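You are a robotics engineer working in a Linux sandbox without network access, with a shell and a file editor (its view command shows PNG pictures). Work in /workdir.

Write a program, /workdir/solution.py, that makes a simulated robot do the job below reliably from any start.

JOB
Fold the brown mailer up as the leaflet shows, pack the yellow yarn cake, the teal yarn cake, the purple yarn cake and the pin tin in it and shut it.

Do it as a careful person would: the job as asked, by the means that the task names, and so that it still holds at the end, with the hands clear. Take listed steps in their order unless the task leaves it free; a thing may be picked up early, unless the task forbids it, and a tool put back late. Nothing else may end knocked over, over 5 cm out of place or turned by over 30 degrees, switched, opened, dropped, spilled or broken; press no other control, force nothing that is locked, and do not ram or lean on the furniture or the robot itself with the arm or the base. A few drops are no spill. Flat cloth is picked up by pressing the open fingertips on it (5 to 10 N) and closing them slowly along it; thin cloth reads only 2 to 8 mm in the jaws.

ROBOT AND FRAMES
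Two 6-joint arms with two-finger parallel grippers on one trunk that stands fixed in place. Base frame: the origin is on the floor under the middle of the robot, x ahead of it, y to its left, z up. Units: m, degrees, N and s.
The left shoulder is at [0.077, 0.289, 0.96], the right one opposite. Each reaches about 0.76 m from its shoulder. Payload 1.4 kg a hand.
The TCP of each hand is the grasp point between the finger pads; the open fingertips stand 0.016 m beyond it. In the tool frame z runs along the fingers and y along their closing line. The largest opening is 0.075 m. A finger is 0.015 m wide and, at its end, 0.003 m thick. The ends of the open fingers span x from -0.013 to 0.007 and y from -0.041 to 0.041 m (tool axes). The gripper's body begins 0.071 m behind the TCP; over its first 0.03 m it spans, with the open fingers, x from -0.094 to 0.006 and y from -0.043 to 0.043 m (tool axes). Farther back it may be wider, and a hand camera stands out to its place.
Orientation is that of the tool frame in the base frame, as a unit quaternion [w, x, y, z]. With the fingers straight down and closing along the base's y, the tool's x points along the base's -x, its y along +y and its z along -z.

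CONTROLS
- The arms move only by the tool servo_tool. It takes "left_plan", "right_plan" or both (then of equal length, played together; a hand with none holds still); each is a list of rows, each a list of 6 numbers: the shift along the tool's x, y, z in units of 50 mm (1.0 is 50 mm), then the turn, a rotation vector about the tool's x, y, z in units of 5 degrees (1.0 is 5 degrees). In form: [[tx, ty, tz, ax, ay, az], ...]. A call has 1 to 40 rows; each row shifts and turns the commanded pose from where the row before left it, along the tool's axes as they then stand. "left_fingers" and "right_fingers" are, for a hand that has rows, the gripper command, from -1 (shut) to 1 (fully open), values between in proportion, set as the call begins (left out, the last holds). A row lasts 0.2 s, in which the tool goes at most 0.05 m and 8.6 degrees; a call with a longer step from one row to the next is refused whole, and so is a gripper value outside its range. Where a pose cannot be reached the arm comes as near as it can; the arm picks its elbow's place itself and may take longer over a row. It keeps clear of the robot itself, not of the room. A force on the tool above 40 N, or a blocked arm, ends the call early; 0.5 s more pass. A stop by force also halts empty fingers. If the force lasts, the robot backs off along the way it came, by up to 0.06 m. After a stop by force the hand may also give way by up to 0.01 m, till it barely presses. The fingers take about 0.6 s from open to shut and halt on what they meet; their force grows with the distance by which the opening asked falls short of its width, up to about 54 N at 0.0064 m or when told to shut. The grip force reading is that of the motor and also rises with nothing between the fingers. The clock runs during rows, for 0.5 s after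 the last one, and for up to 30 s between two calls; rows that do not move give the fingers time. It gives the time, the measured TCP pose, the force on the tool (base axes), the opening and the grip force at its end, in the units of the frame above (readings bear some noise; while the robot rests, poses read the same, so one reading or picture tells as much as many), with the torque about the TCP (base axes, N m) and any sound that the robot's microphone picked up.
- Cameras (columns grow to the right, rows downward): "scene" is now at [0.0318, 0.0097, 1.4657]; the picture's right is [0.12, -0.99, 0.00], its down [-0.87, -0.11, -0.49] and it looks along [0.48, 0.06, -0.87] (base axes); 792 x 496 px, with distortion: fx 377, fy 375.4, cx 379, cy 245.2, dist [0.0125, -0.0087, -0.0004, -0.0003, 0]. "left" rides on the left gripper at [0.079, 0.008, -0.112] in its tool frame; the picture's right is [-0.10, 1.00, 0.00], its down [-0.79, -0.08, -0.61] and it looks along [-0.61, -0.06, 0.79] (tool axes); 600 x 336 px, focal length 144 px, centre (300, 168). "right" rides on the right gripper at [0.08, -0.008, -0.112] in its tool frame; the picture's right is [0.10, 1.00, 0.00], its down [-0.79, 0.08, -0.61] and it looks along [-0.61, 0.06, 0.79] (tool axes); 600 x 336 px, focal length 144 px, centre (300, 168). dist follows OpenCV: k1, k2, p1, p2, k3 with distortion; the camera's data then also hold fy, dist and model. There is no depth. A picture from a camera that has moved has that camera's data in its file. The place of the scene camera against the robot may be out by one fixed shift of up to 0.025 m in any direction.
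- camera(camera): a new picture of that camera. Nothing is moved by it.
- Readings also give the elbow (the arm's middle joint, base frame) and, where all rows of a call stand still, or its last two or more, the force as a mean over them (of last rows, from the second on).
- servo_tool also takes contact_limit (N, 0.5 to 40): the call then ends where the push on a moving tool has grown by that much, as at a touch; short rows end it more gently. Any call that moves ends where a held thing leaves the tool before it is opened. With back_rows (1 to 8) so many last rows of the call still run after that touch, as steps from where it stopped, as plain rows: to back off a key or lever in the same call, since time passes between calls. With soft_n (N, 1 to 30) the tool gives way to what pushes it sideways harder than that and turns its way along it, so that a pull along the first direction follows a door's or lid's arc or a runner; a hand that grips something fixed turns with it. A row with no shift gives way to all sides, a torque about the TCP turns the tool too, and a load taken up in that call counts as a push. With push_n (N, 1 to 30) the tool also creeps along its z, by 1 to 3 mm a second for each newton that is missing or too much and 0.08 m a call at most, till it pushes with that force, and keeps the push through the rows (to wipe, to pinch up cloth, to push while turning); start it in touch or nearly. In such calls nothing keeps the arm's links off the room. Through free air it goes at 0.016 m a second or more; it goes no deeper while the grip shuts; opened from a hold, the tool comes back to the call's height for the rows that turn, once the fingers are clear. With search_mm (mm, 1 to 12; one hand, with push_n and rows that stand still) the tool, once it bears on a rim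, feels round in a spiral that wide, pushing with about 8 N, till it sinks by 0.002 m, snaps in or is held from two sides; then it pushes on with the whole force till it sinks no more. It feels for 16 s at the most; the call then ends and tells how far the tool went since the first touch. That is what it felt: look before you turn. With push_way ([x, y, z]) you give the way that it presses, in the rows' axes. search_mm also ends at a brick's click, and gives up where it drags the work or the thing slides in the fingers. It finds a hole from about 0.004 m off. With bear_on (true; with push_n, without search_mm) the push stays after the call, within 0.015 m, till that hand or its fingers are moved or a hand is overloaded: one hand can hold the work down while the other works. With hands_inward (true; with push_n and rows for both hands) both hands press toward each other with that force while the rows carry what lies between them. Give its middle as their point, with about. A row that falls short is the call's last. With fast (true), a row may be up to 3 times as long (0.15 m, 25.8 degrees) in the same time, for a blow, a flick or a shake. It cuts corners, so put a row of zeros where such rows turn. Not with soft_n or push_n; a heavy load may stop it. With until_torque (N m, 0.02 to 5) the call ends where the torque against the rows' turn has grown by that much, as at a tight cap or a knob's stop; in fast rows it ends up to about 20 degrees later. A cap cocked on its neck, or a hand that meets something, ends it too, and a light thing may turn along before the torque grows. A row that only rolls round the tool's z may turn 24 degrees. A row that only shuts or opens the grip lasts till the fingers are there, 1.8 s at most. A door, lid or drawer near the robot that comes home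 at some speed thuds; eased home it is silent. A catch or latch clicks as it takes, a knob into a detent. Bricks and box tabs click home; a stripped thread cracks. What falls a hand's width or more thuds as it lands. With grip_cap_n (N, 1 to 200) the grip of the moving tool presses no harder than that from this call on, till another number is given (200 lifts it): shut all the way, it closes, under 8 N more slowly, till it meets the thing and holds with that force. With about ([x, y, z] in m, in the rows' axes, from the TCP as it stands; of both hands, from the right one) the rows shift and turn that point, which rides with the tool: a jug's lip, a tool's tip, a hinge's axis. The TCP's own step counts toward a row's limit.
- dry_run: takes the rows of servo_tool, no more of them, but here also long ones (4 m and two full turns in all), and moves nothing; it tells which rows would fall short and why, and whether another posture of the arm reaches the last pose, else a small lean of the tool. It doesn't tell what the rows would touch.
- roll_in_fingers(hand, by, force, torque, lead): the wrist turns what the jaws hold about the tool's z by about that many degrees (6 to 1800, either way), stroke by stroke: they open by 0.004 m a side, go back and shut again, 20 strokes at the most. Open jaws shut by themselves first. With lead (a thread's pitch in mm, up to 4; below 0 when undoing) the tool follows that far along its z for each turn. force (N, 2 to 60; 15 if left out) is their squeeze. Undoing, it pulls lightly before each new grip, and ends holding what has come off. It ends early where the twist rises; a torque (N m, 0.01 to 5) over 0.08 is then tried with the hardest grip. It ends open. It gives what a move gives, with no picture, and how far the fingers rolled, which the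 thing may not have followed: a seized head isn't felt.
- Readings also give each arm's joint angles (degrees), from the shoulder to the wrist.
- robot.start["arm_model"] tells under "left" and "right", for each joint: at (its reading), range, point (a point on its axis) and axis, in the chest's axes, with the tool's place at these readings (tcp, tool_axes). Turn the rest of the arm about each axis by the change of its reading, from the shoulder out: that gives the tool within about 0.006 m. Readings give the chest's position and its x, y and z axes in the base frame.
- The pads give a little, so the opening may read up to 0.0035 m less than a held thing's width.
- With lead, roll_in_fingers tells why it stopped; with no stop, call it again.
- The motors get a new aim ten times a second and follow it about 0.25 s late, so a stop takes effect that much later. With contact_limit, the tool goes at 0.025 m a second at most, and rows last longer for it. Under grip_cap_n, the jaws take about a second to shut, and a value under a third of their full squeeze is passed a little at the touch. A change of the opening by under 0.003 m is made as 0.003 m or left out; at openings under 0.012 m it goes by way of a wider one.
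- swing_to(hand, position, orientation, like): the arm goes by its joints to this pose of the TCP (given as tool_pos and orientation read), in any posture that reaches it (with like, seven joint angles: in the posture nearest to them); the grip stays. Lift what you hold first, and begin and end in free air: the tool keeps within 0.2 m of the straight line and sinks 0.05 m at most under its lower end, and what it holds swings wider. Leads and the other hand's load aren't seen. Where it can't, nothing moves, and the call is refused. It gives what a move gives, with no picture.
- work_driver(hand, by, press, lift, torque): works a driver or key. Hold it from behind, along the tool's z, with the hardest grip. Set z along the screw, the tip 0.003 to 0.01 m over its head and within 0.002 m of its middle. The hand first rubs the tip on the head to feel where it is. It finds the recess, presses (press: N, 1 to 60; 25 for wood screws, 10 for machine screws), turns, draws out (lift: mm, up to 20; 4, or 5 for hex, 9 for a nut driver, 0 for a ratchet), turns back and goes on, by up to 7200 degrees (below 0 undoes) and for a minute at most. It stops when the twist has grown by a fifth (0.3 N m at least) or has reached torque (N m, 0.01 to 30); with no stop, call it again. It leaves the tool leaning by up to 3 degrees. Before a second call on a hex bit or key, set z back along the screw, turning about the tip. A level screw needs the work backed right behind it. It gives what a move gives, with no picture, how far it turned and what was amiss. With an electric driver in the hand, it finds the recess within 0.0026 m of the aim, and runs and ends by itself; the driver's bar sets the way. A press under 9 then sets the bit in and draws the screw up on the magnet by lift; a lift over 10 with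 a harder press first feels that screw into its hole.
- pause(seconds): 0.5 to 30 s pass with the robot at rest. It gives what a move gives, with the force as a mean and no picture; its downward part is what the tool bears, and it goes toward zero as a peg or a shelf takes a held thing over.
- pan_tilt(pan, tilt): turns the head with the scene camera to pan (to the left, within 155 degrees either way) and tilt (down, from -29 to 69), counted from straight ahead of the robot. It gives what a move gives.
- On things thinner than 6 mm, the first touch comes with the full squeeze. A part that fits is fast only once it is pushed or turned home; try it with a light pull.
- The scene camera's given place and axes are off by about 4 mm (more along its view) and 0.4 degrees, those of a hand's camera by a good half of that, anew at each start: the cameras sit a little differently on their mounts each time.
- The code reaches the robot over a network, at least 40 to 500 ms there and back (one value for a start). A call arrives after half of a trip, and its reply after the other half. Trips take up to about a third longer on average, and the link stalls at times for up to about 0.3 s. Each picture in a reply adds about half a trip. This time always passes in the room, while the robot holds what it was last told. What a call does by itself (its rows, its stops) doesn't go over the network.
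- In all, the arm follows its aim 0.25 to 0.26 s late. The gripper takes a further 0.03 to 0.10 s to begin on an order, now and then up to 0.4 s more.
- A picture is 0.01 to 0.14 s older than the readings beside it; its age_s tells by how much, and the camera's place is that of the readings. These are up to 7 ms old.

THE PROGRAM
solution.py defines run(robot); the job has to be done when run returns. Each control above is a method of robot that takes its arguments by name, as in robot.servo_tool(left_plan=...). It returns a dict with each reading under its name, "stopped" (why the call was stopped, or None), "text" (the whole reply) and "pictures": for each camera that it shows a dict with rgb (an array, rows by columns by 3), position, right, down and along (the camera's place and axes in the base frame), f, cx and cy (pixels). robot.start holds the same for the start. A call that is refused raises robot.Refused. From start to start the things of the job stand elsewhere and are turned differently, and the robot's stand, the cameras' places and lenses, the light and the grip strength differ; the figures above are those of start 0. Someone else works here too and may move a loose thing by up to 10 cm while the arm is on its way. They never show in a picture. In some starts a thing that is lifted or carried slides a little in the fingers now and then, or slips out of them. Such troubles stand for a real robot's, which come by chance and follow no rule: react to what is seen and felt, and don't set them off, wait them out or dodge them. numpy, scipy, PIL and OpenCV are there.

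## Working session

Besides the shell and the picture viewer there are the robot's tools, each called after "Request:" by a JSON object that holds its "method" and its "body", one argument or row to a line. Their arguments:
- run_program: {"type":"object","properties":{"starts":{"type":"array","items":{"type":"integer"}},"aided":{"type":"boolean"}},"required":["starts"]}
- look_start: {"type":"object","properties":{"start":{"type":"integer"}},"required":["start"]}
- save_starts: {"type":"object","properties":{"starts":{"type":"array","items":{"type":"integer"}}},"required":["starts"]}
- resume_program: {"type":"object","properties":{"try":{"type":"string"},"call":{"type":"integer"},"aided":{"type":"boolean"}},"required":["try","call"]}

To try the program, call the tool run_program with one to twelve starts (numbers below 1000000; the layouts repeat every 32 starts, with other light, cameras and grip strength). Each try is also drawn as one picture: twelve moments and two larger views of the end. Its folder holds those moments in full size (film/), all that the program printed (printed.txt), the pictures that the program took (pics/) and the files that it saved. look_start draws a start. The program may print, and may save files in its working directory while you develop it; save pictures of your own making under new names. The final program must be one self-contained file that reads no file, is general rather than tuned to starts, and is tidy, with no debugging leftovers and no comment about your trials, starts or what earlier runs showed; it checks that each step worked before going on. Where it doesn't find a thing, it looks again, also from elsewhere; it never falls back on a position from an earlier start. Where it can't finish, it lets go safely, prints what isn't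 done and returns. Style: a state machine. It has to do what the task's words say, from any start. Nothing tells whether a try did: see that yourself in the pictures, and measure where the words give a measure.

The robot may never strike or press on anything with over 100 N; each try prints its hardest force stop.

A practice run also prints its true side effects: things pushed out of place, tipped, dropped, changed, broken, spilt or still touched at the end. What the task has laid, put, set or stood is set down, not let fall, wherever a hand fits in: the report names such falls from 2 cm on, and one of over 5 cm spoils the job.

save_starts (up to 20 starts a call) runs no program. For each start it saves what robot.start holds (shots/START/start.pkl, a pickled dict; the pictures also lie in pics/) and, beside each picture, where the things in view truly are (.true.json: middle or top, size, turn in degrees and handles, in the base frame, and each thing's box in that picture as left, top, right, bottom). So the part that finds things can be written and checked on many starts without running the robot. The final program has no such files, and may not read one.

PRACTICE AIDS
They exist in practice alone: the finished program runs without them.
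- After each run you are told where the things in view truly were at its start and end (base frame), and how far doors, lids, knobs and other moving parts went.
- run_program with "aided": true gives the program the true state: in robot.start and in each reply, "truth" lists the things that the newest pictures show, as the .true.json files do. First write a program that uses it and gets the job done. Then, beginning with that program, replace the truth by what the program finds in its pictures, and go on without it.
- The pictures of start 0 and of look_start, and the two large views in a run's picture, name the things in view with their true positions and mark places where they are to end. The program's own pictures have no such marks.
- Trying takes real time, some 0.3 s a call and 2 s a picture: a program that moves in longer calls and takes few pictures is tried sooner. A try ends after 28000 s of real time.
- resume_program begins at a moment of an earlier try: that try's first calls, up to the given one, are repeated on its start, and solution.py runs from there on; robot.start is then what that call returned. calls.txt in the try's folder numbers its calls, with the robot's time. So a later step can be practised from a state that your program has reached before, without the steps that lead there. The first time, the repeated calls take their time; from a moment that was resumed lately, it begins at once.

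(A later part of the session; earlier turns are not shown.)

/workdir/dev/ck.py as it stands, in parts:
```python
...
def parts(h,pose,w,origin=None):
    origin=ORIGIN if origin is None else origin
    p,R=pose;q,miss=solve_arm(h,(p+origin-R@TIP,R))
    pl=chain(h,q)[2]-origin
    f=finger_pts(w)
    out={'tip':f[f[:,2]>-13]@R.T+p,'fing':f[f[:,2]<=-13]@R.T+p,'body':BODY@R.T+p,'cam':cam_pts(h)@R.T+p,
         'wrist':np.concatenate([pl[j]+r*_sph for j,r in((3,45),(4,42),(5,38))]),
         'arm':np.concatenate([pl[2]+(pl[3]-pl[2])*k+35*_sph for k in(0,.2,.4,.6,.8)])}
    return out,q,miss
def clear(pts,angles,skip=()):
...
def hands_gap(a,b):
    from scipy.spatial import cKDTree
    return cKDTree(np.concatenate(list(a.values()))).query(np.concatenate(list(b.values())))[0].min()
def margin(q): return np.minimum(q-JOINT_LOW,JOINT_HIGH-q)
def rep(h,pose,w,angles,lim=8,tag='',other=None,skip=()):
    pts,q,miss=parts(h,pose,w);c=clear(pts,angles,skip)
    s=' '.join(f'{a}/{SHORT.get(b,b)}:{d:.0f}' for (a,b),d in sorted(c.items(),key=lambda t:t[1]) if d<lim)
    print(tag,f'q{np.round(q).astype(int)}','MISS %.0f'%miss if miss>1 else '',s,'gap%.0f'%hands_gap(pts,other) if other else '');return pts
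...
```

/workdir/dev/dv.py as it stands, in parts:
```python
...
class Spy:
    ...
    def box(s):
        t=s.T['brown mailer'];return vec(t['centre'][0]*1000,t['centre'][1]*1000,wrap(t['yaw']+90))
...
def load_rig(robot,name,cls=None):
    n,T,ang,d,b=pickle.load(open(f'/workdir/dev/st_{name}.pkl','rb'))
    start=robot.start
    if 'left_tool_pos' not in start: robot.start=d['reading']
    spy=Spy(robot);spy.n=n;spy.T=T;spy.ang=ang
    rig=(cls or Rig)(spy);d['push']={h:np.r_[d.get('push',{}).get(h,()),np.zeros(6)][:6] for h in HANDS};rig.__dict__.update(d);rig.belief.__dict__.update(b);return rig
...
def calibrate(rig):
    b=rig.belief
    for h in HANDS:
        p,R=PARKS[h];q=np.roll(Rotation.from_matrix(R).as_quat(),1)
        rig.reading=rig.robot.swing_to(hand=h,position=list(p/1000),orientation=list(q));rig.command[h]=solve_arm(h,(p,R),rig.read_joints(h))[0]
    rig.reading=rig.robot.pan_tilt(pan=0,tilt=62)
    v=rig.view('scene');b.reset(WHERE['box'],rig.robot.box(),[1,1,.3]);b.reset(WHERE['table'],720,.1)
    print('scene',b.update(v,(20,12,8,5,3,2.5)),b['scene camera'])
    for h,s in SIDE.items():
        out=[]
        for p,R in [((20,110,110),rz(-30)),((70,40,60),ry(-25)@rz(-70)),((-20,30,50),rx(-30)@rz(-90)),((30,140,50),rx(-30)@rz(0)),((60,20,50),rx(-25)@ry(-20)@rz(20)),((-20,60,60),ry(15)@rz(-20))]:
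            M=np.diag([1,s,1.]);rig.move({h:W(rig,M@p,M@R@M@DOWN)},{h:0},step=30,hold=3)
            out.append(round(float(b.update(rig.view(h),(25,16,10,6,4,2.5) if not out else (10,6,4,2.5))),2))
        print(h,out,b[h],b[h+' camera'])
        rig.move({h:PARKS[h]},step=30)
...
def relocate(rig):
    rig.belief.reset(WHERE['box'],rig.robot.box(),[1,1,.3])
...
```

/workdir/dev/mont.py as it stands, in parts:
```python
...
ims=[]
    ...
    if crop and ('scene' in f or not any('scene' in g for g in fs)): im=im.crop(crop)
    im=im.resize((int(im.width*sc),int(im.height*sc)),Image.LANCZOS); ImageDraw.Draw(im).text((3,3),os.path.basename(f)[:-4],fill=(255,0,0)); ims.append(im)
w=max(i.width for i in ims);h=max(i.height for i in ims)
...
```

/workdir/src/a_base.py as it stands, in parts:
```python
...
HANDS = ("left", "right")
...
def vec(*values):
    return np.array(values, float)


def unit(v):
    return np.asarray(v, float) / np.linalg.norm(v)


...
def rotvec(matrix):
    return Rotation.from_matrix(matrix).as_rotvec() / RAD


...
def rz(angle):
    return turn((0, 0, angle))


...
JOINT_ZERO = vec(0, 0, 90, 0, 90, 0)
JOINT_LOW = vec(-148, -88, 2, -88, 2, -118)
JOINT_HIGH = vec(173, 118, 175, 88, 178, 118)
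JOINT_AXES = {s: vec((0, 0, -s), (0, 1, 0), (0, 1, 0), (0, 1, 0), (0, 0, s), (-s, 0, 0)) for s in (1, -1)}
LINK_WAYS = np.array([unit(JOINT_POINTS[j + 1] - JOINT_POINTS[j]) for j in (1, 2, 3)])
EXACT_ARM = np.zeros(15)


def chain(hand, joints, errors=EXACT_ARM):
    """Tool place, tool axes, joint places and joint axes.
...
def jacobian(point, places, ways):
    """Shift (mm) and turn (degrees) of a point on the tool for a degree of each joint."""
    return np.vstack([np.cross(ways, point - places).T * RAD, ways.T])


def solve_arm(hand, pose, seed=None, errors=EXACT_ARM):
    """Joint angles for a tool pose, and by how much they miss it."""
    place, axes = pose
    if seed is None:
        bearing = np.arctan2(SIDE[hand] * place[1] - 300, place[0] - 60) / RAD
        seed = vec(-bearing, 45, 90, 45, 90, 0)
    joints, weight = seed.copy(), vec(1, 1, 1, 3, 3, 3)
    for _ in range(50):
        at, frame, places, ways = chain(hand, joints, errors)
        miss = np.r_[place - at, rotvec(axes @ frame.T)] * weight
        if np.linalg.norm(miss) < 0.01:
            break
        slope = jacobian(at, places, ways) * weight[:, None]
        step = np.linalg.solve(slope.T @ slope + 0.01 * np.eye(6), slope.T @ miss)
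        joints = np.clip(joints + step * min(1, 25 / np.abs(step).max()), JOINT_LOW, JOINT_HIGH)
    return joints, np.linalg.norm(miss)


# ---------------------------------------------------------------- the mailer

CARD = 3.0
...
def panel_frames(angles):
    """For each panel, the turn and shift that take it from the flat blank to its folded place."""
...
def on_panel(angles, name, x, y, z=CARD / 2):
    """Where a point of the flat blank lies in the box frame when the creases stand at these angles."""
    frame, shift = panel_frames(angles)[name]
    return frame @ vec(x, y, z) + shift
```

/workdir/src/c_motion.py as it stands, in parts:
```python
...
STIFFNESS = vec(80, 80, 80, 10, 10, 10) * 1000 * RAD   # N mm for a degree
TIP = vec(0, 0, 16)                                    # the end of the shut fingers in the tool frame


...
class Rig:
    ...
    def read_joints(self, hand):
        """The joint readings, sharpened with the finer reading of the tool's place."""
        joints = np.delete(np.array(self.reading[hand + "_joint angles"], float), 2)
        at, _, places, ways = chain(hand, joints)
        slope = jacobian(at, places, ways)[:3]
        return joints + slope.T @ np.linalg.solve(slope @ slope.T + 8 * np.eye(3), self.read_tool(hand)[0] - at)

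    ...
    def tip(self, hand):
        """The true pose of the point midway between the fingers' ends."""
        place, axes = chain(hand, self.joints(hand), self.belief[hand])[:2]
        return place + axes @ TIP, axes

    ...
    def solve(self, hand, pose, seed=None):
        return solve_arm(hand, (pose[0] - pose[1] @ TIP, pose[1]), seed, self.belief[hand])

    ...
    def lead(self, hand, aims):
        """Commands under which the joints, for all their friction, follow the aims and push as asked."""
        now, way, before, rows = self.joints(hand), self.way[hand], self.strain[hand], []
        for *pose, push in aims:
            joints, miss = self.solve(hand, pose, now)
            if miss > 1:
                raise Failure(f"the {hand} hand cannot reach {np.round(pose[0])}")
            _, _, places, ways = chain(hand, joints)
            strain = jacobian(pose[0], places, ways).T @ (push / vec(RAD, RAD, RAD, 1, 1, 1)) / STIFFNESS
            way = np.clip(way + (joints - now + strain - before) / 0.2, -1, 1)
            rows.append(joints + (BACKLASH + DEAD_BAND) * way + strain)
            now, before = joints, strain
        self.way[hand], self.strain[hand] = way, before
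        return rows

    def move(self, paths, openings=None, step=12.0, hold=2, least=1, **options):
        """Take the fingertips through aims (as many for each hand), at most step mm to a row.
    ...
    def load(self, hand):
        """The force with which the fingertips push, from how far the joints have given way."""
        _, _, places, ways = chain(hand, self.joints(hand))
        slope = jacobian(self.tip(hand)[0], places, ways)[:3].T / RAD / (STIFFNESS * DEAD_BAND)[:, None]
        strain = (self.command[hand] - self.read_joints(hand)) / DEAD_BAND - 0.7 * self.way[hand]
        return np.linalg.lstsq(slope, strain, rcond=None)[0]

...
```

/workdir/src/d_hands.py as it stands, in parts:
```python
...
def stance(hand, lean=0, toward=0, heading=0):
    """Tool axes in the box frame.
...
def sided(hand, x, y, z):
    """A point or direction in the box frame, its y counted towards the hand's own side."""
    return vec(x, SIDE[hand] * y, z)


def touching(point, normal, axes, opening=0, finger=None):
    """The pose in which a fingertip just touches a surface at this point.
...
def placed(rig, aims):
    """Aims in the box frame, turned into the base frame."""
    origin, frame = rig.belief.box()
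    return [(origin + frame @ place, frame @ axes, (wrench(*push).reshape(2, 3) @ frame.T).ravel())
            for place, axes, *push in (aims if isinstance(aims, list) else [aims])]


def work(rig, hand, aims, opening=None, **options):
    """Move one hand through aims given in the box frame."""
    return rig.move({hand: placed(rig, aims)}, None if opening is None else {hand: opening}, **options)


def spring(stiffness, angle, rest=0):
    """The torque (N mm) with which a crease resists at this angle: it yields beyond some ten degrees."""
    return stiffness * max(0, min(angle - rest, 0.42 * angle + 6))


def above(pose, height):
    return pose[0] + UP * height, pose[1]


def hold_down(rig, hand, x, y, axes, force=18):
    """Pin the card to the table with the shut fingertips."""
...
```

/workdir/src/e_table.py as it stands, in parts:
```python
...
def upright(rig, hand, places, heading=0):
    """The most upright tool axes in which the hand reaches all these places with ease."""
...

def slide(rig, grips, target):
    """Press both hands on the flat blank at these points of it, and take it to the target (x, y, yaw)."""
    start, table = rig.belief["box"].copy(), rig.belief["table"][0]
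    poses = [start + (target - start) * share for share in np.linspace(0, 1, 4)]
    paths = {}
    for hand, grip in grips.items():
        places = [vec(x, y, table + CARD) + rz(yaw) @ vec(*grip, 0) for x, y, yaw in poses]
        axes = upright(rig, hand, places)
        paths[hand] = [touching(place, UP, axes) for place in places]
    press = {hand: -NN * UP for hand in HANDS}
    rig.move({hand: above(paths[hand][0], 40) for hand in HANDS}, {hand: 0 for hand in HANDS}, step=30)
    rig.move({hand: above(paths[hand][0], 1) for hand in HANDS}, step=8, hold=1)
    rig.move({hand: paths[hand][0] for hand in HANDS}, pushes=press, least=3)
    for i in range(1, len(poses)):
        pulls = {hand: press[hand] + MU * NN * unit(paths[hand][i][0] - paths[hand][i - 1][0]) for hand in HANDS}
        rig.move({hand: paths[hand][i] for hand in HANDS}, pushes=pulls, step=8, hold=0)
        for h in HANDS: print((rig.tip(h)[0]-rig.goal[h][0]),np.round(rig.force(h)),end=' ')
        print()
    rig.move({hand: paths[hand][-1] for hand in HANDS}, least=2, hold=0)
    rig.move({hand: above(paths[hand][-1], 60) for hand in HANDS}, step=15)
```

Request:
{"method": "resume_program", "body": {
  "try": "runs/029_start12",
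  "call": 116,
  "aided": true
}}

```text
start 12: the program ran to its end; ended at 274 s after 24 calls; force stops 0; side effects: yarn box is still touched; yarn box back is still touched; yarn box lid is still touched; picture: runs/032_start12/film.png
truly, at the start (base frame, m): brown mailer middle [0.384, -0.015, 0.721], turned -78.0 degrees; yellow yarn cake middle [0.503, -0.303, 0.734], turned 29.0 degrees; brown mailer inside top [0.388, -0.015, 0.723], turned -78.0 degrees; teal yarn cake middle [0.309, -0.266, 0.734], turned -35.0 degrees; purple yarn cake middle [0.41, 0.251, 0.734], turned -152.0 degrees; pin tin middle [0.492, 0.182, 0.73], turned 15.0 degrees; brown mailer right front ear middle [0.33, -0.147, 0.721], turned to -0.0 degrees (shut 90.0, open 0.0); brown mailer right wall top middle [0.415, -0.167, 0.721], turned to 0.0 degrees (shut 90.0, open 0.0); brown mailer right inner wall middle [0.421, -0.196, 0.721], turned to 0.0 degrees (shut 90.0, open 0.0); brown mailer right outer wall middle [0.409, -0.138, 0.721], turned to -0.0 degrees (shut 90.0, open 0.0); brown mailer right back ear middle [0.485, -0.116, 0.721], turned to 0.0 degrees (shut 90.0, open 0.0); brown mailer front wall middle [0.305, -0.031, 0.721], turned to 0.0 degrees (shut 90.0, open 0.0); brown mailer back wall middle [0.463, 0.001, 0.721], turned to -0.0 degrees (shut 90.0, open 0.0); brown mailer right lid wing middle [0.562, -0.087, 0.721], turned to 0.0 degrees (shut 90.0, open 0.0); brown mailer lid middle [0.54, 0.016, 0.721], turned to -0.0 degrees (shut 90.0, open 0.0); brown mailer left front ear middle [0.283, 0.085, 0.721], turned to -0.0 degrees (shut 90.0, open 0.0)
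truly, at the end (base frame, m): brown mailer middle [0.39, -0.02, 0.721], turned -90.0 degrees; yellow yarn cake middle [0.47, -0.289, 0.734], turned 30.0 degrees; brown mailer inside top [0.394, -0.02, 0.723], turned -90.0 degrees; teal yarn cake middle [0.284, -0.328, 0.734], turned -35.0 degrees; pin tin middle [0.401, 0.39, 0.73], turned 14.0 degrees; brown mailer right back ear middle [0.428, -0.138, 0.741], turned to -12.9 degrees (shut 90.0, open 0.0); brown mailer front wall middle [0.31, -0.021, 0.722], turned to 0.0 degrees (shut 90.0, open 0.0); brown mailer right lid wing middle [0.362, -0.126, 0.789], turned to 17.8 degrees (shut 90.0, open 0.0); brown mailer right outer wall middle [0.391, -0.145, 0.721], turned to -0.0 degrees (shut 90.0, open 0.0); brown mailer lid middle [0.366, -0.02, 0.792], turned to -6.2 degrees (shut 90.0, open 0.0); brown mailer back wall middle [0.423, -0.02, 0.738], turned to 140.9 degrees (shut 90.0, open 0.0); brown mailer right wall top middle [0.391, -0.175, 0.722], turned to 0.1 degrees (shut 90.0, open 0.0); brown mailer left lid wing middle [0.365, 0.086, 0.793], turned to 0.0 degrees (shut 90.0, open 0.0); brown mailer left front ear middle [0.31, 0.098, 0.722], turned to 0.0 degrees (shut 90.0, open 0.0); brown mailer left outer wall middle [0.389, 0.105, 0.722], turned to 0.0 degrees (shut 90.0, open 0.0); brown mailer right inner wall middle [0.391, -0.205, 0.722], turned to -0.0 degrees (shut 90.0, open 0.0)
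truly, parts that move: brown mailer right front ear turns from 90 (shut) to 0 (open) degrees: -0 at the start, -0 to -0 on the way, 0 at the end; brown mailer right wall top turns from 90 (shut) to 0 (open) degrees: 0 at the start, 0 to 0.1 on the way, 0.1 at the end; brown mailer right inner wall turns from 90 (shut) to 0 (open) degrees: 0 at the start, 0 to 0 on the way, -0 at the end; brown mailer right outer wall turns from 90 (shut) to 0 (open) degrees: -0 at the start, -0 to -0 on the way, -0 at the end; brown mailer right back ear turns from 90 (shut) to 0 (open) degrees: 0 at the start, -12.9 to 0.1 on the way, -12.9 at the end; brown mailer front wall turns from 90 (shut) to 0 (open) degrees: 0 at the start, 0 to 0 on the way, 0 at the end; brown mailer back wall turns from 90 (shut) to 0 (open) degrees: -0 at the start, -0 to 140.9 on the way, 140.9 at the end; brown mailer right lid wing turns from 90 (shut) to 0 (open) degrees: 0 at the start, 0 to 31.7 on the way, 17.8 at the end
in r[152.8 -72.7   1.3] d[ 5. -8. -2.] L[ 0.5  4.8 -0.9] w71.7 | [120]  box[390. -21.   0.] z1 t0 back:6 lid:1 Rw:28
40 r[128.2 -74.8  43.2] d[ 11. -10.  -5.] L[-1.5  3.   1. ] w72.1 | [122]  box[390. -21.   0.] z1 t0 back:35 lid:5 Rw:31
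75 r[ 88.8 -74.   67.7] d[11. -9.  4.] L[-1.7  5.3 -1.3] w72.1 | [124]  box[390. -20.   0.] z1 t0 back:70 lid:5 Rw:32
100 r[ 53.4 -70.3  62.2] d[ 3. -6. -2.] L[-2.1  4.7 -2.5] w72.1 | [126]  box[390. -20.   0.] z1 t0 back:102 lid:-2 Rw:28
out r[ 122.8 -149.7   41.5] d[ 0.  0. -2.] L[-0.8 -0.9  0.3] w71.7 | [128]  box[390. -20.   0.] z1 t0 back:51 Rw:18
in r[146.8 -67.2   1.8] d[-2.  1. -4.] L[0.8 0.2 0.3] w0.0 | [131]  box[390. -20.   0.] z1 t0 back:46 Rw:14
75 r[ 68.8 -70.4  37.9] d[-6. -2. -8.] L[-1.4  1.   1. ] w0.0 | [133]  box[390. -20.   0.] z1 t0 back:83 lid:1 Rw:18
120 r[ 24.5 -71.   37.4] d[-14.  -3.  -8.] L[-3.3  1.5 -2.7] w0.0 | [135]  box[390. -20.   0.] z1 t0 back:135 lid:1 Rbe:-2 Rw:18
140 r[ 22.4 -71.7  34.7] d[-1. -4. -2.] L[-3.8  2.2 -6. ] w0.0 | [137]  box[390. -20.   0.] z1 t0 back:138 lid:-2 Rbe:-7 Rw:18
155 r[ 22.1 -70.2  29.5] d[ 7. -2.  3.] L[-3.5  2.5 -9.1] w0.0 | [139]  box[390. -20.   0.] z1 t0 back:141 lid:-6 Rbe:-13 Rw:18
END call 140
```

```bash
cd /workdir; python3 - <<'EOF'
s=open('dev/mont.py').read()
s=s.replace("im=im.resize((int(im.width*sc),int(im.height*sc)),Image.LANCZOS);","k=sc if not ims or 'scene' in f else ims[0].width/im.width;im=im.resize((int(im.width*k),int(im.height*k)),Image.LANCZOS);")
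open('dev/mont.py','w').write(s)
EOF
python3 dev/mont.py -1 3 1.6 270,110,590,330 scene:4:5 scene:5:6 scene:7:8 scene:8:9 scene:-1: right
```

```text
/workdir/runs/032_start12 (1536, 704) 6
```

View /workdir/dev/m.png

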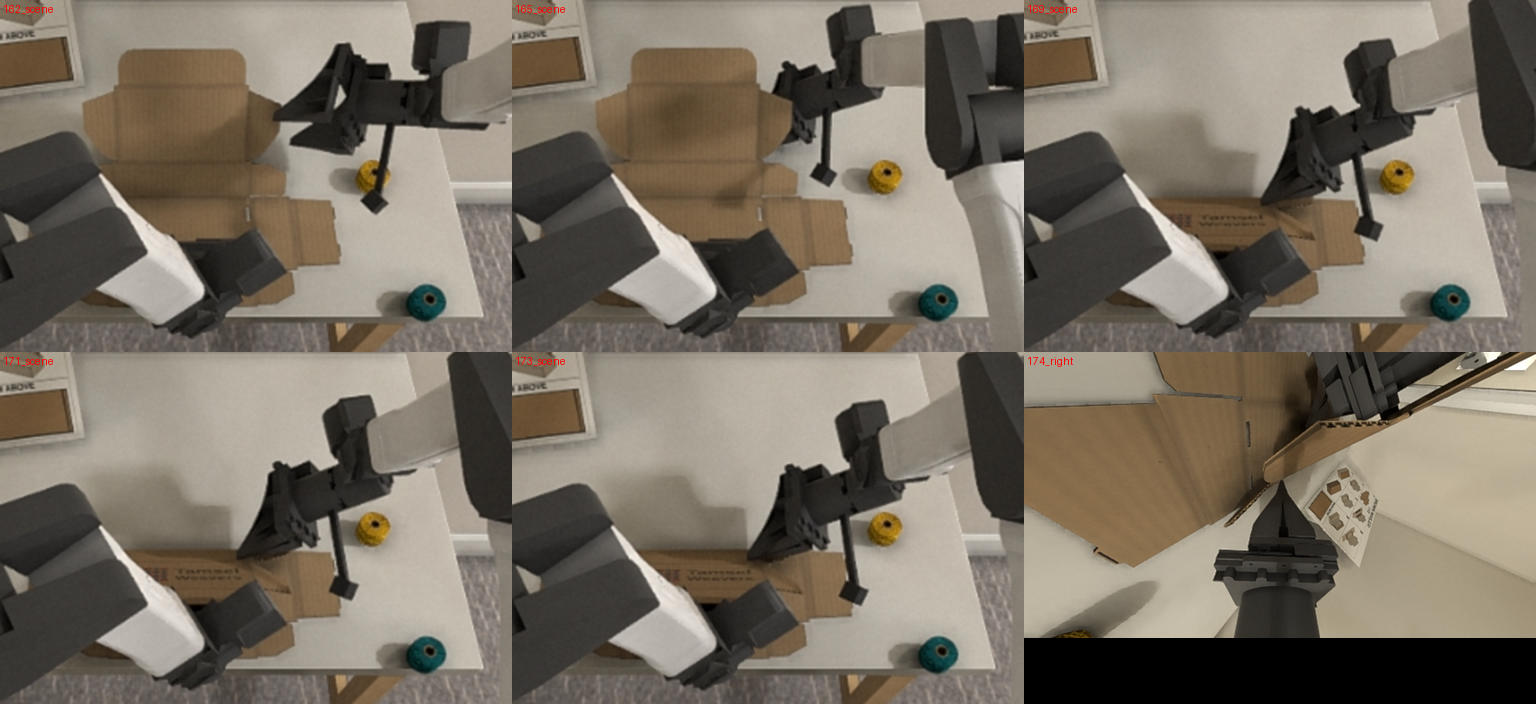

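```bash
cd /workdir; cat > /tmp/a.py <<'EOF'
exec(open('/workdir/dev/ck.py').read())
h='right';B={'back':84}
for x,y,l,tw,hd in((8,70,45,90,90),(8,70,40,90,90),(12,70,40,75,75),(20,70,50,75,-15),(8,75,35,90,90)):
    hold=rep('left',touching(sided('left',x,y,3),UP,stance('left',l,tw,hd)),0,{**B,'front':140},lim=14,skip=['floor'],tag=f'hold {x} {y} {l} {tw} {hd}')
hold=parts('left',touching(sided('left',8,70,3),UP,stance('left',42,90,90)),0)[0]
for lean in(30,35,40):
    rep(h,touching(sided(h,-112,60,1),UP,stance(h,lean,0,90),25,-UP),25,{**B,'front':10},tag=f'in {lean}',lim=30,other=hold,skip=['front','floor','right front ear','right outer'])
for th,lean in((45,35),(90,30),(140,25),(140,35)):
    A={**B,'front':th};n=ry(th)@-UP
    rep(h,touching(on_panel(A,'front',-54-44,-60,0),n,stance(h,lean,0,90),25,vec(-1,0,0)),25,A,tag=f'arc {th}',lim=14,other=hold)
print('ears')
B={'back':84,'front':84}
for ear,sx in(('right back ear',1),('right front ear',-1)):
  best=[]
  for lean in(0,15,30,45):
    for tw in((0,) if lean==0 else range(-30,121,30)):
      for hd in range(-60,151,30):
        ax=stance(h,lean,tw,hd);c={};ok=True
        for ph in(0,45,90,140):
            A={**B,ear:ph};Q=panel_frames(A)[ear][0]
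            pose=touching(on_panel(A,ear,sx*78,-133,0),-Q[:,2],ax)
            pts,q,miss=parts(h,pose,0)
            if miss>1 or margin(q).min()<8: ok=False;break
            for k,v in clear(pts,A).items():
                if k[1]==ear: v=v+(99 if k[0]=='tip' else 6)
                c[k+(ph,)]=v
        if ok: k=min(c,key=c.get);best.append((round(float(c[k]),1),lean,tw,hd,k))
  best.sort(key=lambda t:-t[0]);print(ear)
  for b in best[:6]: print('  ',b)
EOF
time python3 /tmp/a.py
```

```text
hold 8 70 45 90 90 q[ 25  41 117   0  50 -57]  body/Lbe:4 body/Lw:5 body/lid:7 fing/Lfe:9 fing/front:10 
hold 8 70 40 90 90 q[ 27  41 114   5  55 -57]  body/Lw:5 body/lid:7 body/Lbe:7 fing/Lfe:10 fing/front:10 
hold 12 70 40 75 75 q[ 28  38 121  -9  62 -39]  body/lid:1 fing/front:6 fing/Lfe:6 body/Lw:6 body/tuck:13 
hold 20 70 50 75 -15 q[ 17  49 118 -20  49  44]  fing/Lbe:0 body/Lw:0 body/Lbe:3 fing/back:7 fing/Lw:8 fing/Lo:10 body/Lo:12 body/Lr:12 body/Li:12 tip/Lo:12 
hold 8 75 35 90 90 q[ 28  40 112   9  60 -57]  body/Lw:5 body/lid:6 body/Lbe:11 fing/Lfe:12 fing/front:12 wrist/tuck:14 
in 30 q[ 62  32 134  -2 116 -31]  wrist/plate:13 fing/table:21 body/plate:26 gap64
in 35 q[ 65  33 136  -6 121 -30]  wrist/plate:0 fing/table:20 body/plate:27 gap70
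in 40 q[ 67  35 138 -11 126 -29]  wrist/plate:0 fing/table:19 body/plate:27 gap78
arc 45 q[ 61  28 134  -1 120 -35]  tip/front:0 fing/front:7 gap41
arc 90 q[ 54  27 127   7 114 -40]  tip/front:0 fing/front:11 gap19
arc 140 q[ 47  33 118  11 108 -46]  tip/front:0 gap14
arc 140 q[ 51  33 126  -2 116 -45]  tip/front:0 gap14
ears
right back ear
   (6.0, 45, 60, 120, ('fing', 'right back ear', 0))
   (4.7, 45, 30, -60, ('body', 'right front ear', 140))
   (4.1, 45, 60, -60, ('body', 'right wing', 140))
   (2.0, 45, 30, 90, ('body', 'right front ear', 140))
   (1.4, 45, 30, 0, ('body', 'right wing', 0))
   (1.0, 45, 0, -60, ('body', 'front', 140))
right front ear
   (8.8, 45, 60, -30, ('fing', 'right front ear', 0))
   (7.7, 30, 60, -60, ('fing', 'right front ear', 140))
   (7.6, 45, 60, 0, ('fing', 'right front ear', 140))
   (7.3, 30, 90, 90, ('fing', 'right front ear', 0))
   (7.1, 30, 60, 0, ('fing', 'right front ear', 140))
   (7.0, 45, 90, 90, ('fing', 'right front ear', 0))
real	0m6.293s
user	0m6.322s
sys	0m0.106s
```

```bash
cd /workdir; cat > /tmp/a.py <<'EOF'
exec(open('/workdir/dev/ck.py').read())
h='right'
hold=parts('left',touching(sided('left',5,50,3),UP,stance('left',25,90,90)),0)[0]
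for ear,sx,B,c0,c1 in(('right front ear',-1,{'back':84,'front':84},[(30,30,0),(35,45,0),(30,30,-30),(35,60,-30)],[(40,90,0),(40,90,-30),(35,100,0),(35,90,90),(45,75,-15)]),
   ('right back ear',1,{'back':84,'front':84,'right front ear':84},[(45,90,90),(50,90,0),(45,85,110),(50,80,-10)],[(45,60,120),(45,60,90),(45,45,90),(45,60,-60),(50,50,-40),(40,45,110),(40,45,45),(45,45,45),(50,60,60)])):
  best=[]
  for a in c0:
    for b in c1:
        c={};ok=True
        for ph in(-15,0,30,60,90,115,140):
            ax=stance(h,*(np.array(a)+(np.array(b)-a)*max(ph,0)/140))
            A={**B,ear:ph};Q=panel_frames(A)[ear][0]
            pose=touching(on_panel(A,ear,sx*78,-132,0),-Q[:,2],ax)
            pts,q,miss=parts(h,pose,0)
            if miss>1 or margin(q).min()<8: ok=False;break
            for k,v in clear(pts,A).items():
                if k[1]==ear: v=v+(99 if k[0]=='tip' else 10)
                c[k+(ph,)]=v
            c['gap',ph]=hands_gap(pts,hold)-15
        if ok: ks=sorted(c,key=c.get);best.append((round(float(c[ks[0]]),1),a,b,[(k,round(float(c[k]))) for k in ks if k[1]!=ear][:2]))
  best.sort(key=lambda t:-t[0]);print(ear)
  for b in best[:6]: print('  ',b)
EOF
time python3 /tmp/a.py
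```

```text
right front ear
   (11.2, (35, 45, 0), (35, 90, 90), [(('body', 'right wing', 90), 11), (('body', 'lid', 90), 17)])
   (11.0, (30, 30, 0), (35, 90, 90), [(('body', 'right wing', 90), 15), (('body', 'lid', 90), 18)])
   (5.4, (30, 30, -30), (35, 90, 90), [(('body', 'right wing', 90), 5), (('body', 'lid', 115), 19)])
   (4.4, (30, 30, 0), (45, 75, -15), [(('body', 'right wing', 140), 4), (('fing', 'right wing', 140), 8)])
   (4.4, (35, 45, 0), (45, 75, -15), [(('body', 'right wing', 140), 4), (('body', 'right wing', 115), 6)])
   (4.4, (30, 30, -30), (45, 75, -15), [(('body', 'right wing', 140), 4), (('body', 'right wing', 115), 5)])
right back ear
   (3.5, (50, 90, 0), (45, 60, -60), [(('body', 'right wing', 140), 3), (('body', 'right wing', 115), 10)])
   (3.5, (50, 80, -10), (45, 60, -60), [(('body', 'right wing', 140), 3), (('body', 'right wing', 115), 12)])
   (1.4, (50, 80, -10), (45, 45, 90), [(('body', 'right wing', 90), 1), (('gap', 140), 2)])
   (1.1, (50, 90, 0), (50, 50, -40), [(('body', 'right wing', 140), 1), (('fing', 'right front ear', 140), 7)])
   (1.1, (50, 80, -10), (50, 50, -40), [(('body', 'right wing', 140), 1), (('fing', 'right front ear', 140), 7)])
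   (0.3, (50, 80, -10), (45, 60, 120), [(('fing', 'right wing', 60), 0), (('body', 'right wing', 60), 1)])
real	0m3.268s
user	0m3.392s
sys	0m0.068s
```

```bash
cd /workdir; cat > /tmp/a.py <<'EOF'
exec(open('/workdir/dev/ck.py').read())
h='right';rs=np.random.RandomState(1)
hold=parts('left',touching(sided('left',5,55,3),UP,stance('left',30,90,90)),0)[0]
ear='right back ear';B={'back':84,'front':84,'right front ear':84,'right wing':15,'right inner':14}
def ev(z,full=0):
    a,b,u,v=z[:3],z[3:6],z[6],z[7];c={}
    for ph in(-10,25,60,90,115,140):
        ax=stance(h,*(a+(b-a)*max(ph,0)/140))
        A={**B,ear:ph};Q=panel_frames(A)[ear][0]
        pts,q,miss=parts(h,touching(on_panel(A,ear,54+u,-95-v,0),-Q[:,2],ax),0)
        if miss>1 or margin(q).min()<8: return -9
        for k,d in clear(pts,A).items():
            if k[1]==ear: d=d+(99 if k[0]=='tip' else 11)
            if k[0]=='tip': d+=4
            c[k+(ph,)]=d
        if ph>=115:c['gap',ph]=hands_gap(pts,hold)-15
    if full: print([(k,round(float(c[k]))) for k in sorted(c,key=c.get)[:7]])
    return min(c.values())+.02*np.mean(sorted(c.values())[:10])
for z in([45,65,120,45,55,120,20,38],[50,80,-10,48,55,-55,20,38],[45,70,70,45,40,40,20,38]):
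    z=np.array(z,float);f=ev(z)
    for i in range(260):
        t=z+rs.randn(8)*[3,7,9,3,7,9,2,1.5]*rs.choice([.4,1]);t[6]=np.clip(t[6],15,32);t[7]=np.clip(t[7],32,40)
        g=ev(t)
        if g>f:z,f=t,g
    print(z,f);ev(z,1)
EOF
time python3 /tmp/a.py
```

```text
[ 52.3  56.9 132.1  45.3  51.3  93.9  31.8  37. ] 13.836393059729739
[(('body', 'right wing', 140), 14), (('body', 'right front ear', 140), 14), (('fing', 'right front ear', 90), 14), (('fing', 'right back ear', -10), 14), (('fing', 'right back ear', 25), 14), (('fing', 'right front ear', 115), 15), (('body', 'right wing', -10), 15)]
[ 46.8  94.5   3.5  51.3  38.  -60.1  32.   33.9] 10.890706963555022
[(('fing', 'right front ear', 140), 11), (('body', 'right front ear', 140), 11), (('body', 'right wing', 140), 11), (('fing', 'right front ear', 115), 12), (('fing', 'right back ear', -10), 12), (('body', 'right wing', 115), 15), (('fing', 'right back ear', 25), 17)]
[57.2 60.2 76.5 47.9 29.7 34.1 32.  39.6] 10.085250065675288
[(('fing', 'right front ear', 115), 10), (('body', 'right wing', 140), 10), (('fing', 'right wing', -10), 10), (('fing', 'right front ear', 90), 12), (('body', 'right wing', -10), 12), (('body', 'lid', 140), 15), (('fing', 'right wing', 25), 15)]
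real	0m25.637s
user	0m25.774s
sys	0m0.056s
```

```bash
cd /workdir; cat > src/f_fold.py <<'EOF'


# ---------------------------------------------------------------- folding

OTHER = {"left": "right", "right": "left"}
STOP = 140        # a crease goes no farther, and from there it springs back to about square
STANDING = 84
STIFF = {"front": 3.1, "back": 3.1, "lid": 2.8, "tuck": 2.6, "outer": 1.7, "ear": 0.8, "wing": 1.6}


def bend(angles, name, angle, x, y, axes, rest=0, extra=0, opening=0, finger=None):
    """The aim at which a fingertip, on the outside of a panel at (x, y), holds its crease at this angle."""
    frame, shift = panel_frames({**angles, name: angle})[name]
    _, point, axis, _ = PANELS[name]
    radius = np.linalg.norm(np.cross(vec(x, y, CARD / 2) - point, axis))
    force = spring(STIFF[name.split()[-1]], angle, rest) / radius + extra
    return *touching(frame @ vec(x, y, 0) + shift, -frame[:, 2], axes, opening, finger), force * frame[:, 2]


def lag(rig, hand, aim):
    """How far the fingertips stay short of an aim, along its push."""
    place, _, push = placed(rig, aim)[0]
    return (place - rig.tip(hand)[0]) @ unit(push[:3])


def crease_hard(rig, hand, aim, seconds=6):
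    """Keep a crease at its stop till it has set; tells whether the fingertips really bear on it."""
    work(rig, hand, aim, least=3, hold=int(seconds * 5))
    print('  lag', round(lag(rig, hand, aim), 1), rig.load(hand))
    return abs(lag(rig, hand, aim)) < 9


def lift_off(rig, hand, distance=70):
    """Take the push off and draw the fingers back the way they point."""
    place, axes = rig.goal[hand]
    rig.move({hand: [(place, axes), (place + UP * 8, axes), (place + unit(UP - axes[:, 2]) * distance, axes)]},
             step=15, least=2, hold=0)


def park(rig, *hands):
    rig.move({hand: (vec(280, 330 * SIDE[hand], 940), DOWN) for hand in hands}, step=40)


def pry_flaps(rig):
    hand = "right"
    print(pry(rig, hand, sided(hand, -54, 55, 0), vec(-1, 0, 0), 52.5, stance(hand, 0, 0, 90), 28))
    print(pry(rig, hand, sided(hand, 170, 87.2, 0), sided(hand, 0, 1, 0), 43.8, stance(hand, 25)))
    for hand in ("right", "left"):
        print(pry(rig, hand, sided(hand, 0, 158.1, 0), sided(hand, 0, 1, 0), 50.4, stance(hand)))
        park(rig, hand)


def raise_back(rig):
    hand, scoop = "right", stance("right", 62, 75, -15)

    def under(x, y, z):
        return touching(sided(hand, x, y, z), UP, scoop, 72, -UP)

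    def lifted(angle, radius, y=64):
        return bend({}, "back", angle, 54 + radius, -y, ry(-min(0.5 * angle, 45)) @ scoop, opening=72, finger=-UP)

    def pushed(angle, radius=46, y=68, toward=90, extra=0):
        return bend({}, "back", angle, 54 + radius, -y, stance(hand, 52, toward, toward - 90), 50, extra)

    work(rig, hand, under(150, 165, 40), 72, step=30)
    hold_down(rig, "left", -25, 30, stance("left", 42, 0, 90))
    work(rig, hand, under(150, 143, 0.5), step=10)
    work(rig, hand, [under(150, 110, 0.5), (*under(148, 64, 1.5), sided(hand, 0, -1.5, 0))], step=6)
    work(rig, hand, [lifted(angle, radius) for angle, radius in ((10, 92), (25, 85), (40, 78), (57, 70), (75, 65),
                                                                 (90, 62), (105, 62))], step=8, hold=10)
    print('  lag', lag(rig, hand, lifted(105, 62)), rig.load(hand))
    work(rig, hand, [lifted(75, 65), lifted(50, 70)[:2], lifted(35, 80)[:2], lifted(35, 80, 150)[:2]], step=12)
    work(rig, hand, pushed(6, 95, 160, 80), 0, step=12)
    work(rig, hand, [pushed(6, 95, toward=80), pushed(30, 65), pushed(55, 52)] +
         [pushed(angle) for angle in (75, 90, 105, 120, STOP)], step=10)
    crease_hard(rig, hand, pushed(STOP, extra=3))
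    work(rig, hand, [pushed(120), pushed(100)[:2], pushed(65)[:2], pushed(55, 60, 170)[:2]], step=12)
    lift_off(rig, hand)
    lift_off(rig, "left")
    park(rig, *HANDS)


def raise_front(rig):
    hand, forward = "right", vec(1, 0, 0)
    scoop = stance(hand, 30, 0, 90)

    def under(x, z):
        return touching(sided(hand, x, 62, z), UP, scoop, 24, -forward)

    def lifted(angle, radius=43, extra=0):
        return bend({}, "front", angle, -54 - radius, -62, scoop, extra=extra, opening=24, finger=-forward)

    hold_down(rig, "left", 8, 70, stance("left", 42, 90, 90))
    work(rig, hand, under(-122, 30), 24, step=30)
    work(rig, hand, [under(-114, 0.5), under(-100, 0.5)], step=6)
    work(rig, hand, [lifted(angle) for angle in (12, 25, 45, 65, 90, 115, STOP)], step=6)
    crease_hard(rig, hand, lifted(STOP, extra=3))
    work(rig, hand, [lifted(120), lifted(100)[:2], lifted(72)[:2]], step=12)
    lift_off(rig, hand)
    lift_off(rig, "left")
    park(rig, *HANDS)


EAR_STANCES = {"front": (vec(32, 35, 0), vec(35, 90, 90)), "back": (vec(50, 60, 125), vec(46, 50, 95))}


def fold_ear(rig, hand, wall):
    first, last = EAR_STANCES[wall]
    walls = {"front": STANDING, "back": STANDING}

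    def pushed(angle, extra=0, reach=37):
        axes = stance(hand, *first + (last - first) * max(angle, 0) / STOP)
        x = 83 if wall == "back" else -80
        return bend(walls, f"{hand} {wall} ear", angle, x, SIDE[hand] * (95 + reach), axes, extra=extra)

    start = pushed(-25)
    work(rig, hand, [(start[0] - start[1][:, 2] * 50, start[1]), start], 0, step=25)
    work(rig, hand, [pushed(angle) for angle in (0, 30, 60, 90, 115, STOP)], step=8)
    crease_hard(rig, hand, pushed(STOP, 2))
    work(rig, hand, [pushed(110)[:2], pushed(70)[:2]], step=12)
    lift_off(rig, hand)
EOF
cat > solution.py <<'EOF'
exec(open('/workdir/dev/dv.py').read())
@dev
def run(robot,box):
    rig=load_rig(robot,'home12b');box.append(rig)
    pry_flaps(rig);A(rig,'pried');relocate(rig)
    raise_back(rig);A(rig,'back');relocate(rig)
    raise_front(rig);A(rig,'front');relocate(rig)
    for h in('right','left'):
        hold_down(rig,OTHER[h],5,55,stance(OTHER[h],30,90,90))
        for w in('front','back'):
            fold_ear(rig,h,w);A(rig,h+w)
        lift_off(rig,OTHER[h]);park(rig,*HANDS);A(rig,h);relocate(rig)
EOF
```

```text
(no output)
```

Request:
{"method": "resume_program", "body": {
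  "try": "runs/027_start12",
  "call": 104,
  "aided": true
}}

```text
start 12: the program crashed; ended at 298 s after 41 calls; force stops 0; side effects: yarn box is still touched; yarn box right dust is still touched; picture: runs/033_start12/film.png
truly, at the start (base frame, m): brown mailer middle [0.384, -0.015, 0.721], turned -78.0 degrees; yellow yarn cake middle [0.503, -0.303, 0.734], turned 29.0 degrees; brown mailer inside top [0.388, -0.015, 0.723], turned -78.0 degrees; teal yarn cake middle [0.309, -0.266, 0.734], turned -35.0 degrees; purple yarn cake middle [0.41, 0.251, 0.734], turned -152.0 degrees; pin tin middle [0.492, 0.182, 0.73], turned 15.0 degrees; brown mailer right front ear middle [0.33, -0.147, 0.721], turned to -0.0 degrees (shut 90.0, open 0.0); brown mailer right wall top middle [0.415, -0.167, 0.721], turned to 0.0 degrees (shut 90.0, open 0.0); brown mailer right inner wall middle [0.421, -0.196, 0.721], turned to 0.0 degrees (shut 90.0, open 0.0); brown mailer right outer wall middle [0.409, -0.138, 0.721], turned to -0.0 degrees (shut 90.0, open 0.0); brown mailer right back ear middle [0.485, -0.116, 0.721], turned to 0.0 degrees (shut 90.0, open 0.0); brown mailer front wall middle [0.305, -0.031, 0.721], turned to 0.0 degrees (shut 90.0, open 0.0); brown mailer back wall middle [0.463, 0.001, 0.721], turned to -0.0 degrees (shut 90.0, open 0.0); brown mailer right lid wing middle [0.562, -0.087, 0.721], turned to 0.0 degrees (shut 90.0, open 0.0); brown mailer lid middle [0.54, 0.016, 0.721], turned to -0.0 degrees (shut 90.0, open 0.0); brown mailer left front ear middle [0.283, 0.085, 0.721], turned to -0.0 degrees (shut 90.0, open 0.0)
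truly, at the end (base frame, m): brown mailer middle [0.384, -0.022, 0.721], turned -91.0 degrees; yellow yarn cake middle [0.47, -0.289, 0.734], turned 30.0 degrees; brown mailer inside top [0.388, -0.022, 0.723], turned -91.0 degrees; teal yarn cake middle [0.284, -0.328, 0.734], turned -35.0 degrees; purple yarn cake middle [0.301, 0.33, 0.734], turned -152.0 degrees; pin tin middle [0.401, 0.39, 0.73], turned 14.0 degrees; brown mailer right lid wing middle [0.541, -0.127, 0.743], turned to 27.9 degrees (shut 90.0, open 0.0); brown mailer front wall middle [0.304, -0.021, 0.725], turned to 7.9 degrees (shut 90.0, open 0.0); brown mailer lid middle [0.542, -0.023, 0.734], turned to 1.4 degrees (shut 90.0, open 0.0); brown mailer right back ear middle [0.462, -0.141, 0.724], turned to 0.1 degrees (shut 90.0, open 0.0); brown mailer left front ear middle [0.306, 0.098, 0.725], turned to 0.0 degrees (shut 90.0, open 0.0); brown mailer left outer wall middle [0.385, 0.103, 0.722], turned to 0.0 degrees (shut 90.0, open 0.0); brown mailer back wall middle [0.464, -0.022, 0.724], turned to 6.0 degrees (shut 90.0, open 0.0); brown mailer tuck flap middle [0.617, -0.024, 0.743], turned to 0.1 degrees (shut 90.0, open 0.0); brown mailer left wall top middle [0.385, 0.133, 0.722], turned to -0.2 degrees (shut 90.0, open 0.0); brown mailer left back ear middle [0.464, 0.096, 0.724], turned to 0.0 degrees (shut 90.0, open 0.0)
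truly, parts that move: brown mailer right front ear turns from 90 (shut) to 0 (open) degrees: -0 at the start, -0 to -0 on the way, 0 at the end; brown mailer right wall top turns from 90 (shut) to 0 (open) degrees: 0 at the start, 0 to 6.7 on the way, 0.2 at the end; brown mailer right inner wall turns from 90 (shut) to 0 (open) degrees: 0 at the start, -0.2 to 34 on the way, 12.4 at the end; brown mailer right outer wall turns from 90 (shut) to 0 (open) degrees: -0 at the start, -0.1 to 0.1 on the way, 0 at the end; brown mailer right back ear turns from 90 (shut) to 0 (open) degrees: 0 at the start, 0 to 0.1 on the way, 0.1 at the end; brown mailer front wall turns from 90 (shut) to 0 (open) degrees: 0 at the start, 0 to 8.2 on the way, 7.9 at the end; brown mailer back wall turns from 90 (shut) to 0 (open) degrees: -0 at the start, -0.1 to 6 on the way, 6 at the end; brown mailer right lid wing turns from 90 (shut) to 0 (open) degrees: 0 at the start, 0 to 39.2 on the way, 27.9 at the end
6.3
39.199999999999996
51.8
46.199999999999996
[139] pried box[383. -22.  -1.] z2 t0 Li:16 Ri:12
Traceback (most recent call last):
  File "<string>", line 98, in run
  File "solution.py", line 6, in run
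    raise_back(rig);A(rig,'back');relocate(rig)
    ~~~~~~~~~~^^^^^
  File "/workdir/src/f_fold.py", line 69, in raise_back
    work(rig, hand, [lifted(angle, radius) for angle, radius in ((10, 92), (25, 85), (40, 78), (57, 70), (75, 65),
    ~~~~^^^^^^^^^^^^^^^^^^^^^^^^^^^^^^^^^^^^^^^^^^^^^^^^^^^^^^^^^^^^^^^^^^^^^^^^^^^^^^^^^^^^^^^^^^^^^^^^^^^^^^^^^^
  File "/workdir/src/d_hands.py", line 44, in work
    return rig.move({hand: placed(rig, aims)}, None if opening is None else {hand: opening}, **options)
           ~~~~~~~~^^^^^^^^^^^^^^^^^^^^^^^^^^^^^^^^^^^^^^^^^^^^^^^^^^^^^^^^^^^^^^^^^^^^^^^^^^^^^^^^^^^^
  File "<string>", line 92, in g
  File "/workdir/src/c_motion.py", line 119, in move
    commands = {hand: self.lead(hand, rows[hand]) for hand in aims}
                      ~~~~~~~~~^^^^^^^^^^^^^^^^^^
  File "/workdir/src/c_motion.py", line 95, in lead
    raise Failure(f"the {hand} hand cannot reach {np.round(pose[0])}")
<run_path>.Failure: the right hand cannot reach [415. -70. 810.]
```

```bash
cd /workdir; python3 - <<'EOF'
s=open('src/a_base.py').read()
s=s.replace('''def solve_arm(hand, pose, seed=None, errors=EXACT_ARM):
    """Joint angles for a tool pose, and by how much they miss it."""''','''def solve_arm(hand, pose, seed=None, errors=EXACT_ARM):
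    """Joint angles for a pose of the fingertips, and by how much they miss it (the place counts most)."""''')
a=s.index("    joints, weight = seed.copy()");b=s.index("# ---------------------------------------------------------------- the mailer")
s=s[:a]+'''    joints, weight = seed.copy(), vec(1, 1, 1, 0.7, 0.7, 0.7)
    for _ in range(40):
        at, frame, places, ways = chain(hand, joints, errors)
        at = at + frame @ TIP
        miss = np.r_[place - at, rotvec(axes @ frame.T)] * weight
        slope = jacobian(at, places, ways) * weight[:, None]
        pull = slope.T @ miss
        slope[:, ((joints <= JOINT_LOW) & (pull < 0)) | ((joints >= JOINT_HIGH) & (pull > 0))] = 0
        step = np.linalg.solve(slope.T @ slope + 0.002 * np.eye(6), slope.T @ miss)
        if np.abs(step).max() < 0.003:
            break
        joints = np.clip(joints + step * min(1, 20 / np.abs(step).max()), JOINT_LOW, JOINT_HIGH)
    return joints, np.linalg.norm(miss)


'''+s[b:]
s=s.replace("JOINT_LOW = vec(-148, -88, 2, -88, 2, -118)\nJOINT_HIGH = vec(173, 118, 175, 88, 178, 118)","JOINT_LOW = vec(-145, -85, 30, -84, 8, -114)\nJOINT_HIGH = vec(170, 115, 172, 84, 172, 114)")
s=s.replace("EXACT_ARM = np.zeros(15)\n","EXACT_ARM = np.zeros(15)\nTIP = vec(0, 0, 16)  # the end of the shut fingers in the tool frame\n")
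open('src/a_base.py','w').write(s)
s=open('src/c_motion.py').read()
s=s.replace("TIP = vec(0, 0, 16)                                    # the end of the shut fingers in the tool frame\n","")
s=s.replace("solve_arm(hand, (pose[0] - pose[1] @ TIP, pose[1]), seed, self.belief[hand])","solve_arm(hand, pose, seed, self.belief[hand])")
s=s.replace("            if miss > 1:\n","            if miss > 7:\n")
open('src/c_motion.py','w').write(s)
s=open('dev/ck.py').read()
s=s.replace("solve_arm(h,(p+origin-R@TIP,R))","solve_arm(h,(p+origin,R))")
open('dev/ck.py','w').write(s)
s=open('dev/dv.py').read()
s=s.replace("solve_arm(h,(p,R),rig.read_joints(h))","solve_arm(h,(p+R@TIP,R),rig.read_joints(h))")
open('dev/dv.py','w').write(s)
s=open('src/f_fold.py').read()
s=s.replace("min(0.5 * angle, 45)","min(0.5 * angle, 40)")
a=s.index("def pry_flaps");b=s.index("def raise_back")
s=s[:a]+'''def pry_front(rig):
    hand = "right"
    print(pry(rig, hand, sided(hand, -54, 55, 0), vec(-1, 0, 0), 52.5, stance(hand, 0, 0, 90), 28))


def pry_flaps(rig):
    hand = "right"
    print(pry(rig, hand, sided(hand, 170, 87.2, 0), sided(hand, 0, 1, 0), 43.8, stance(hand, 25)))
    for hand in ("right", "left"):
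        print(pry(rig, hand, sided(hand, 0, 158.1, 0), sided(hand, 0, 1, 0), 50.4, stance(hand)))
        park(rig, hand)


'''+s[b:]
open('src/f_fold.py','w').write(s)
s=open('src/e_table.py').read()
a=s.index("def slide")
s=s[:a]+'''def slide(rig, grips, target):
    """Press both hands on the flat blank at these points of it, and take it to the target (x, y, yaw)."""
    start, table = rig.belief["box"].copy(), rig.belief["table"][0]
    poses = [start + (target - start) * share for share in np.linspace(0, 1, 5)]
    paths = {}
    for hand, grip in grips.items():
        places = [vec(x, y, table + CARD) + rz(yaw) @ vec(*grip, 0) for x, y, yaw in poses]
        axes = upright(rig, hand, places)
        paths[hand] = [touching(place, UP, axes) for place in places]
    press, drag = -7 * UP, dict.fromkeys(HANDS, 5.0)
    rig.move({hand: above(paths[hand][0], 40) for hand in HANDS}, dict.fromkeys(HANDS, 0), step=30)
    rig.move({hand: [above(paths[hand][0], 1), (*paths[hand][0], press)] for hand in HANDS}, step=10, least=3, hold=0)
    for i in range(1, len(poses)):
        ways = {hand: unit(paths[hand][i][0] - paths[hand][i - 1][0]) for hand in HANDS}
        rig.move({hand: (*paths[hand][i], press + drag[hand] * ways[hand]) for hand in HANDS}, step=10, least=2, hold=0)
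        for hand in HANDS:
            print(hand[0],(rig.tip(hand)[0]-rig.goal[hand][0]),rig.load(hand),end=' ')
            drag[hand] = np.clip(drag[hand] + (rig.goal[hand][0] - rig.tip(hand)[0]) @ ways[hand] / 8, 1, 12)
        print()
    rig.move({hand: [rig.tip(hand), above(rig.tip(hand), 60)] for hand in HANDS}, step=20, least=2, hold=0)
'''
open('src/e_table.py','w').write(s)
EOF
cat > solution.py <<'EOF'
exec(open('/workdir/dev/dv.py').read())
@dev
def run(robot,box):
    rig=load_rig(robot,'home12b');box.append(rig);G={'left':(0,125),'right':(0,-125)}
    slide(rig,G,vec(420,-22,0));park(rig,*HANDS);A(rig,'A');relocate(rig)
    pry_front(rig);A(rig,'pried');relocate(rig)
    slide(rig,G,vec(390,-22,0));park(rig,*HANDS);A(rig,'B');relocate(rig)
    pry_flaps(rig);A(rig,'pried');relocate(rig)
    raise_back(rig);A(rig,'back');relocate(rig)
    raise_front(rig);A(rig,'front');relocate(rig)
    for h in('right','left'):
        hold_down(rig,OTHER[h],5,55,stance(OTHER[h],30,90,90))
        for w in('front','back'):
            fold_ear(rig,h,w);A(rig,h+w)
        lift_off(rig,OTHER[h]);park(rig,*HANDS);A(rig,h);relocate(rig)
EOF
```

```text
(no output)
```

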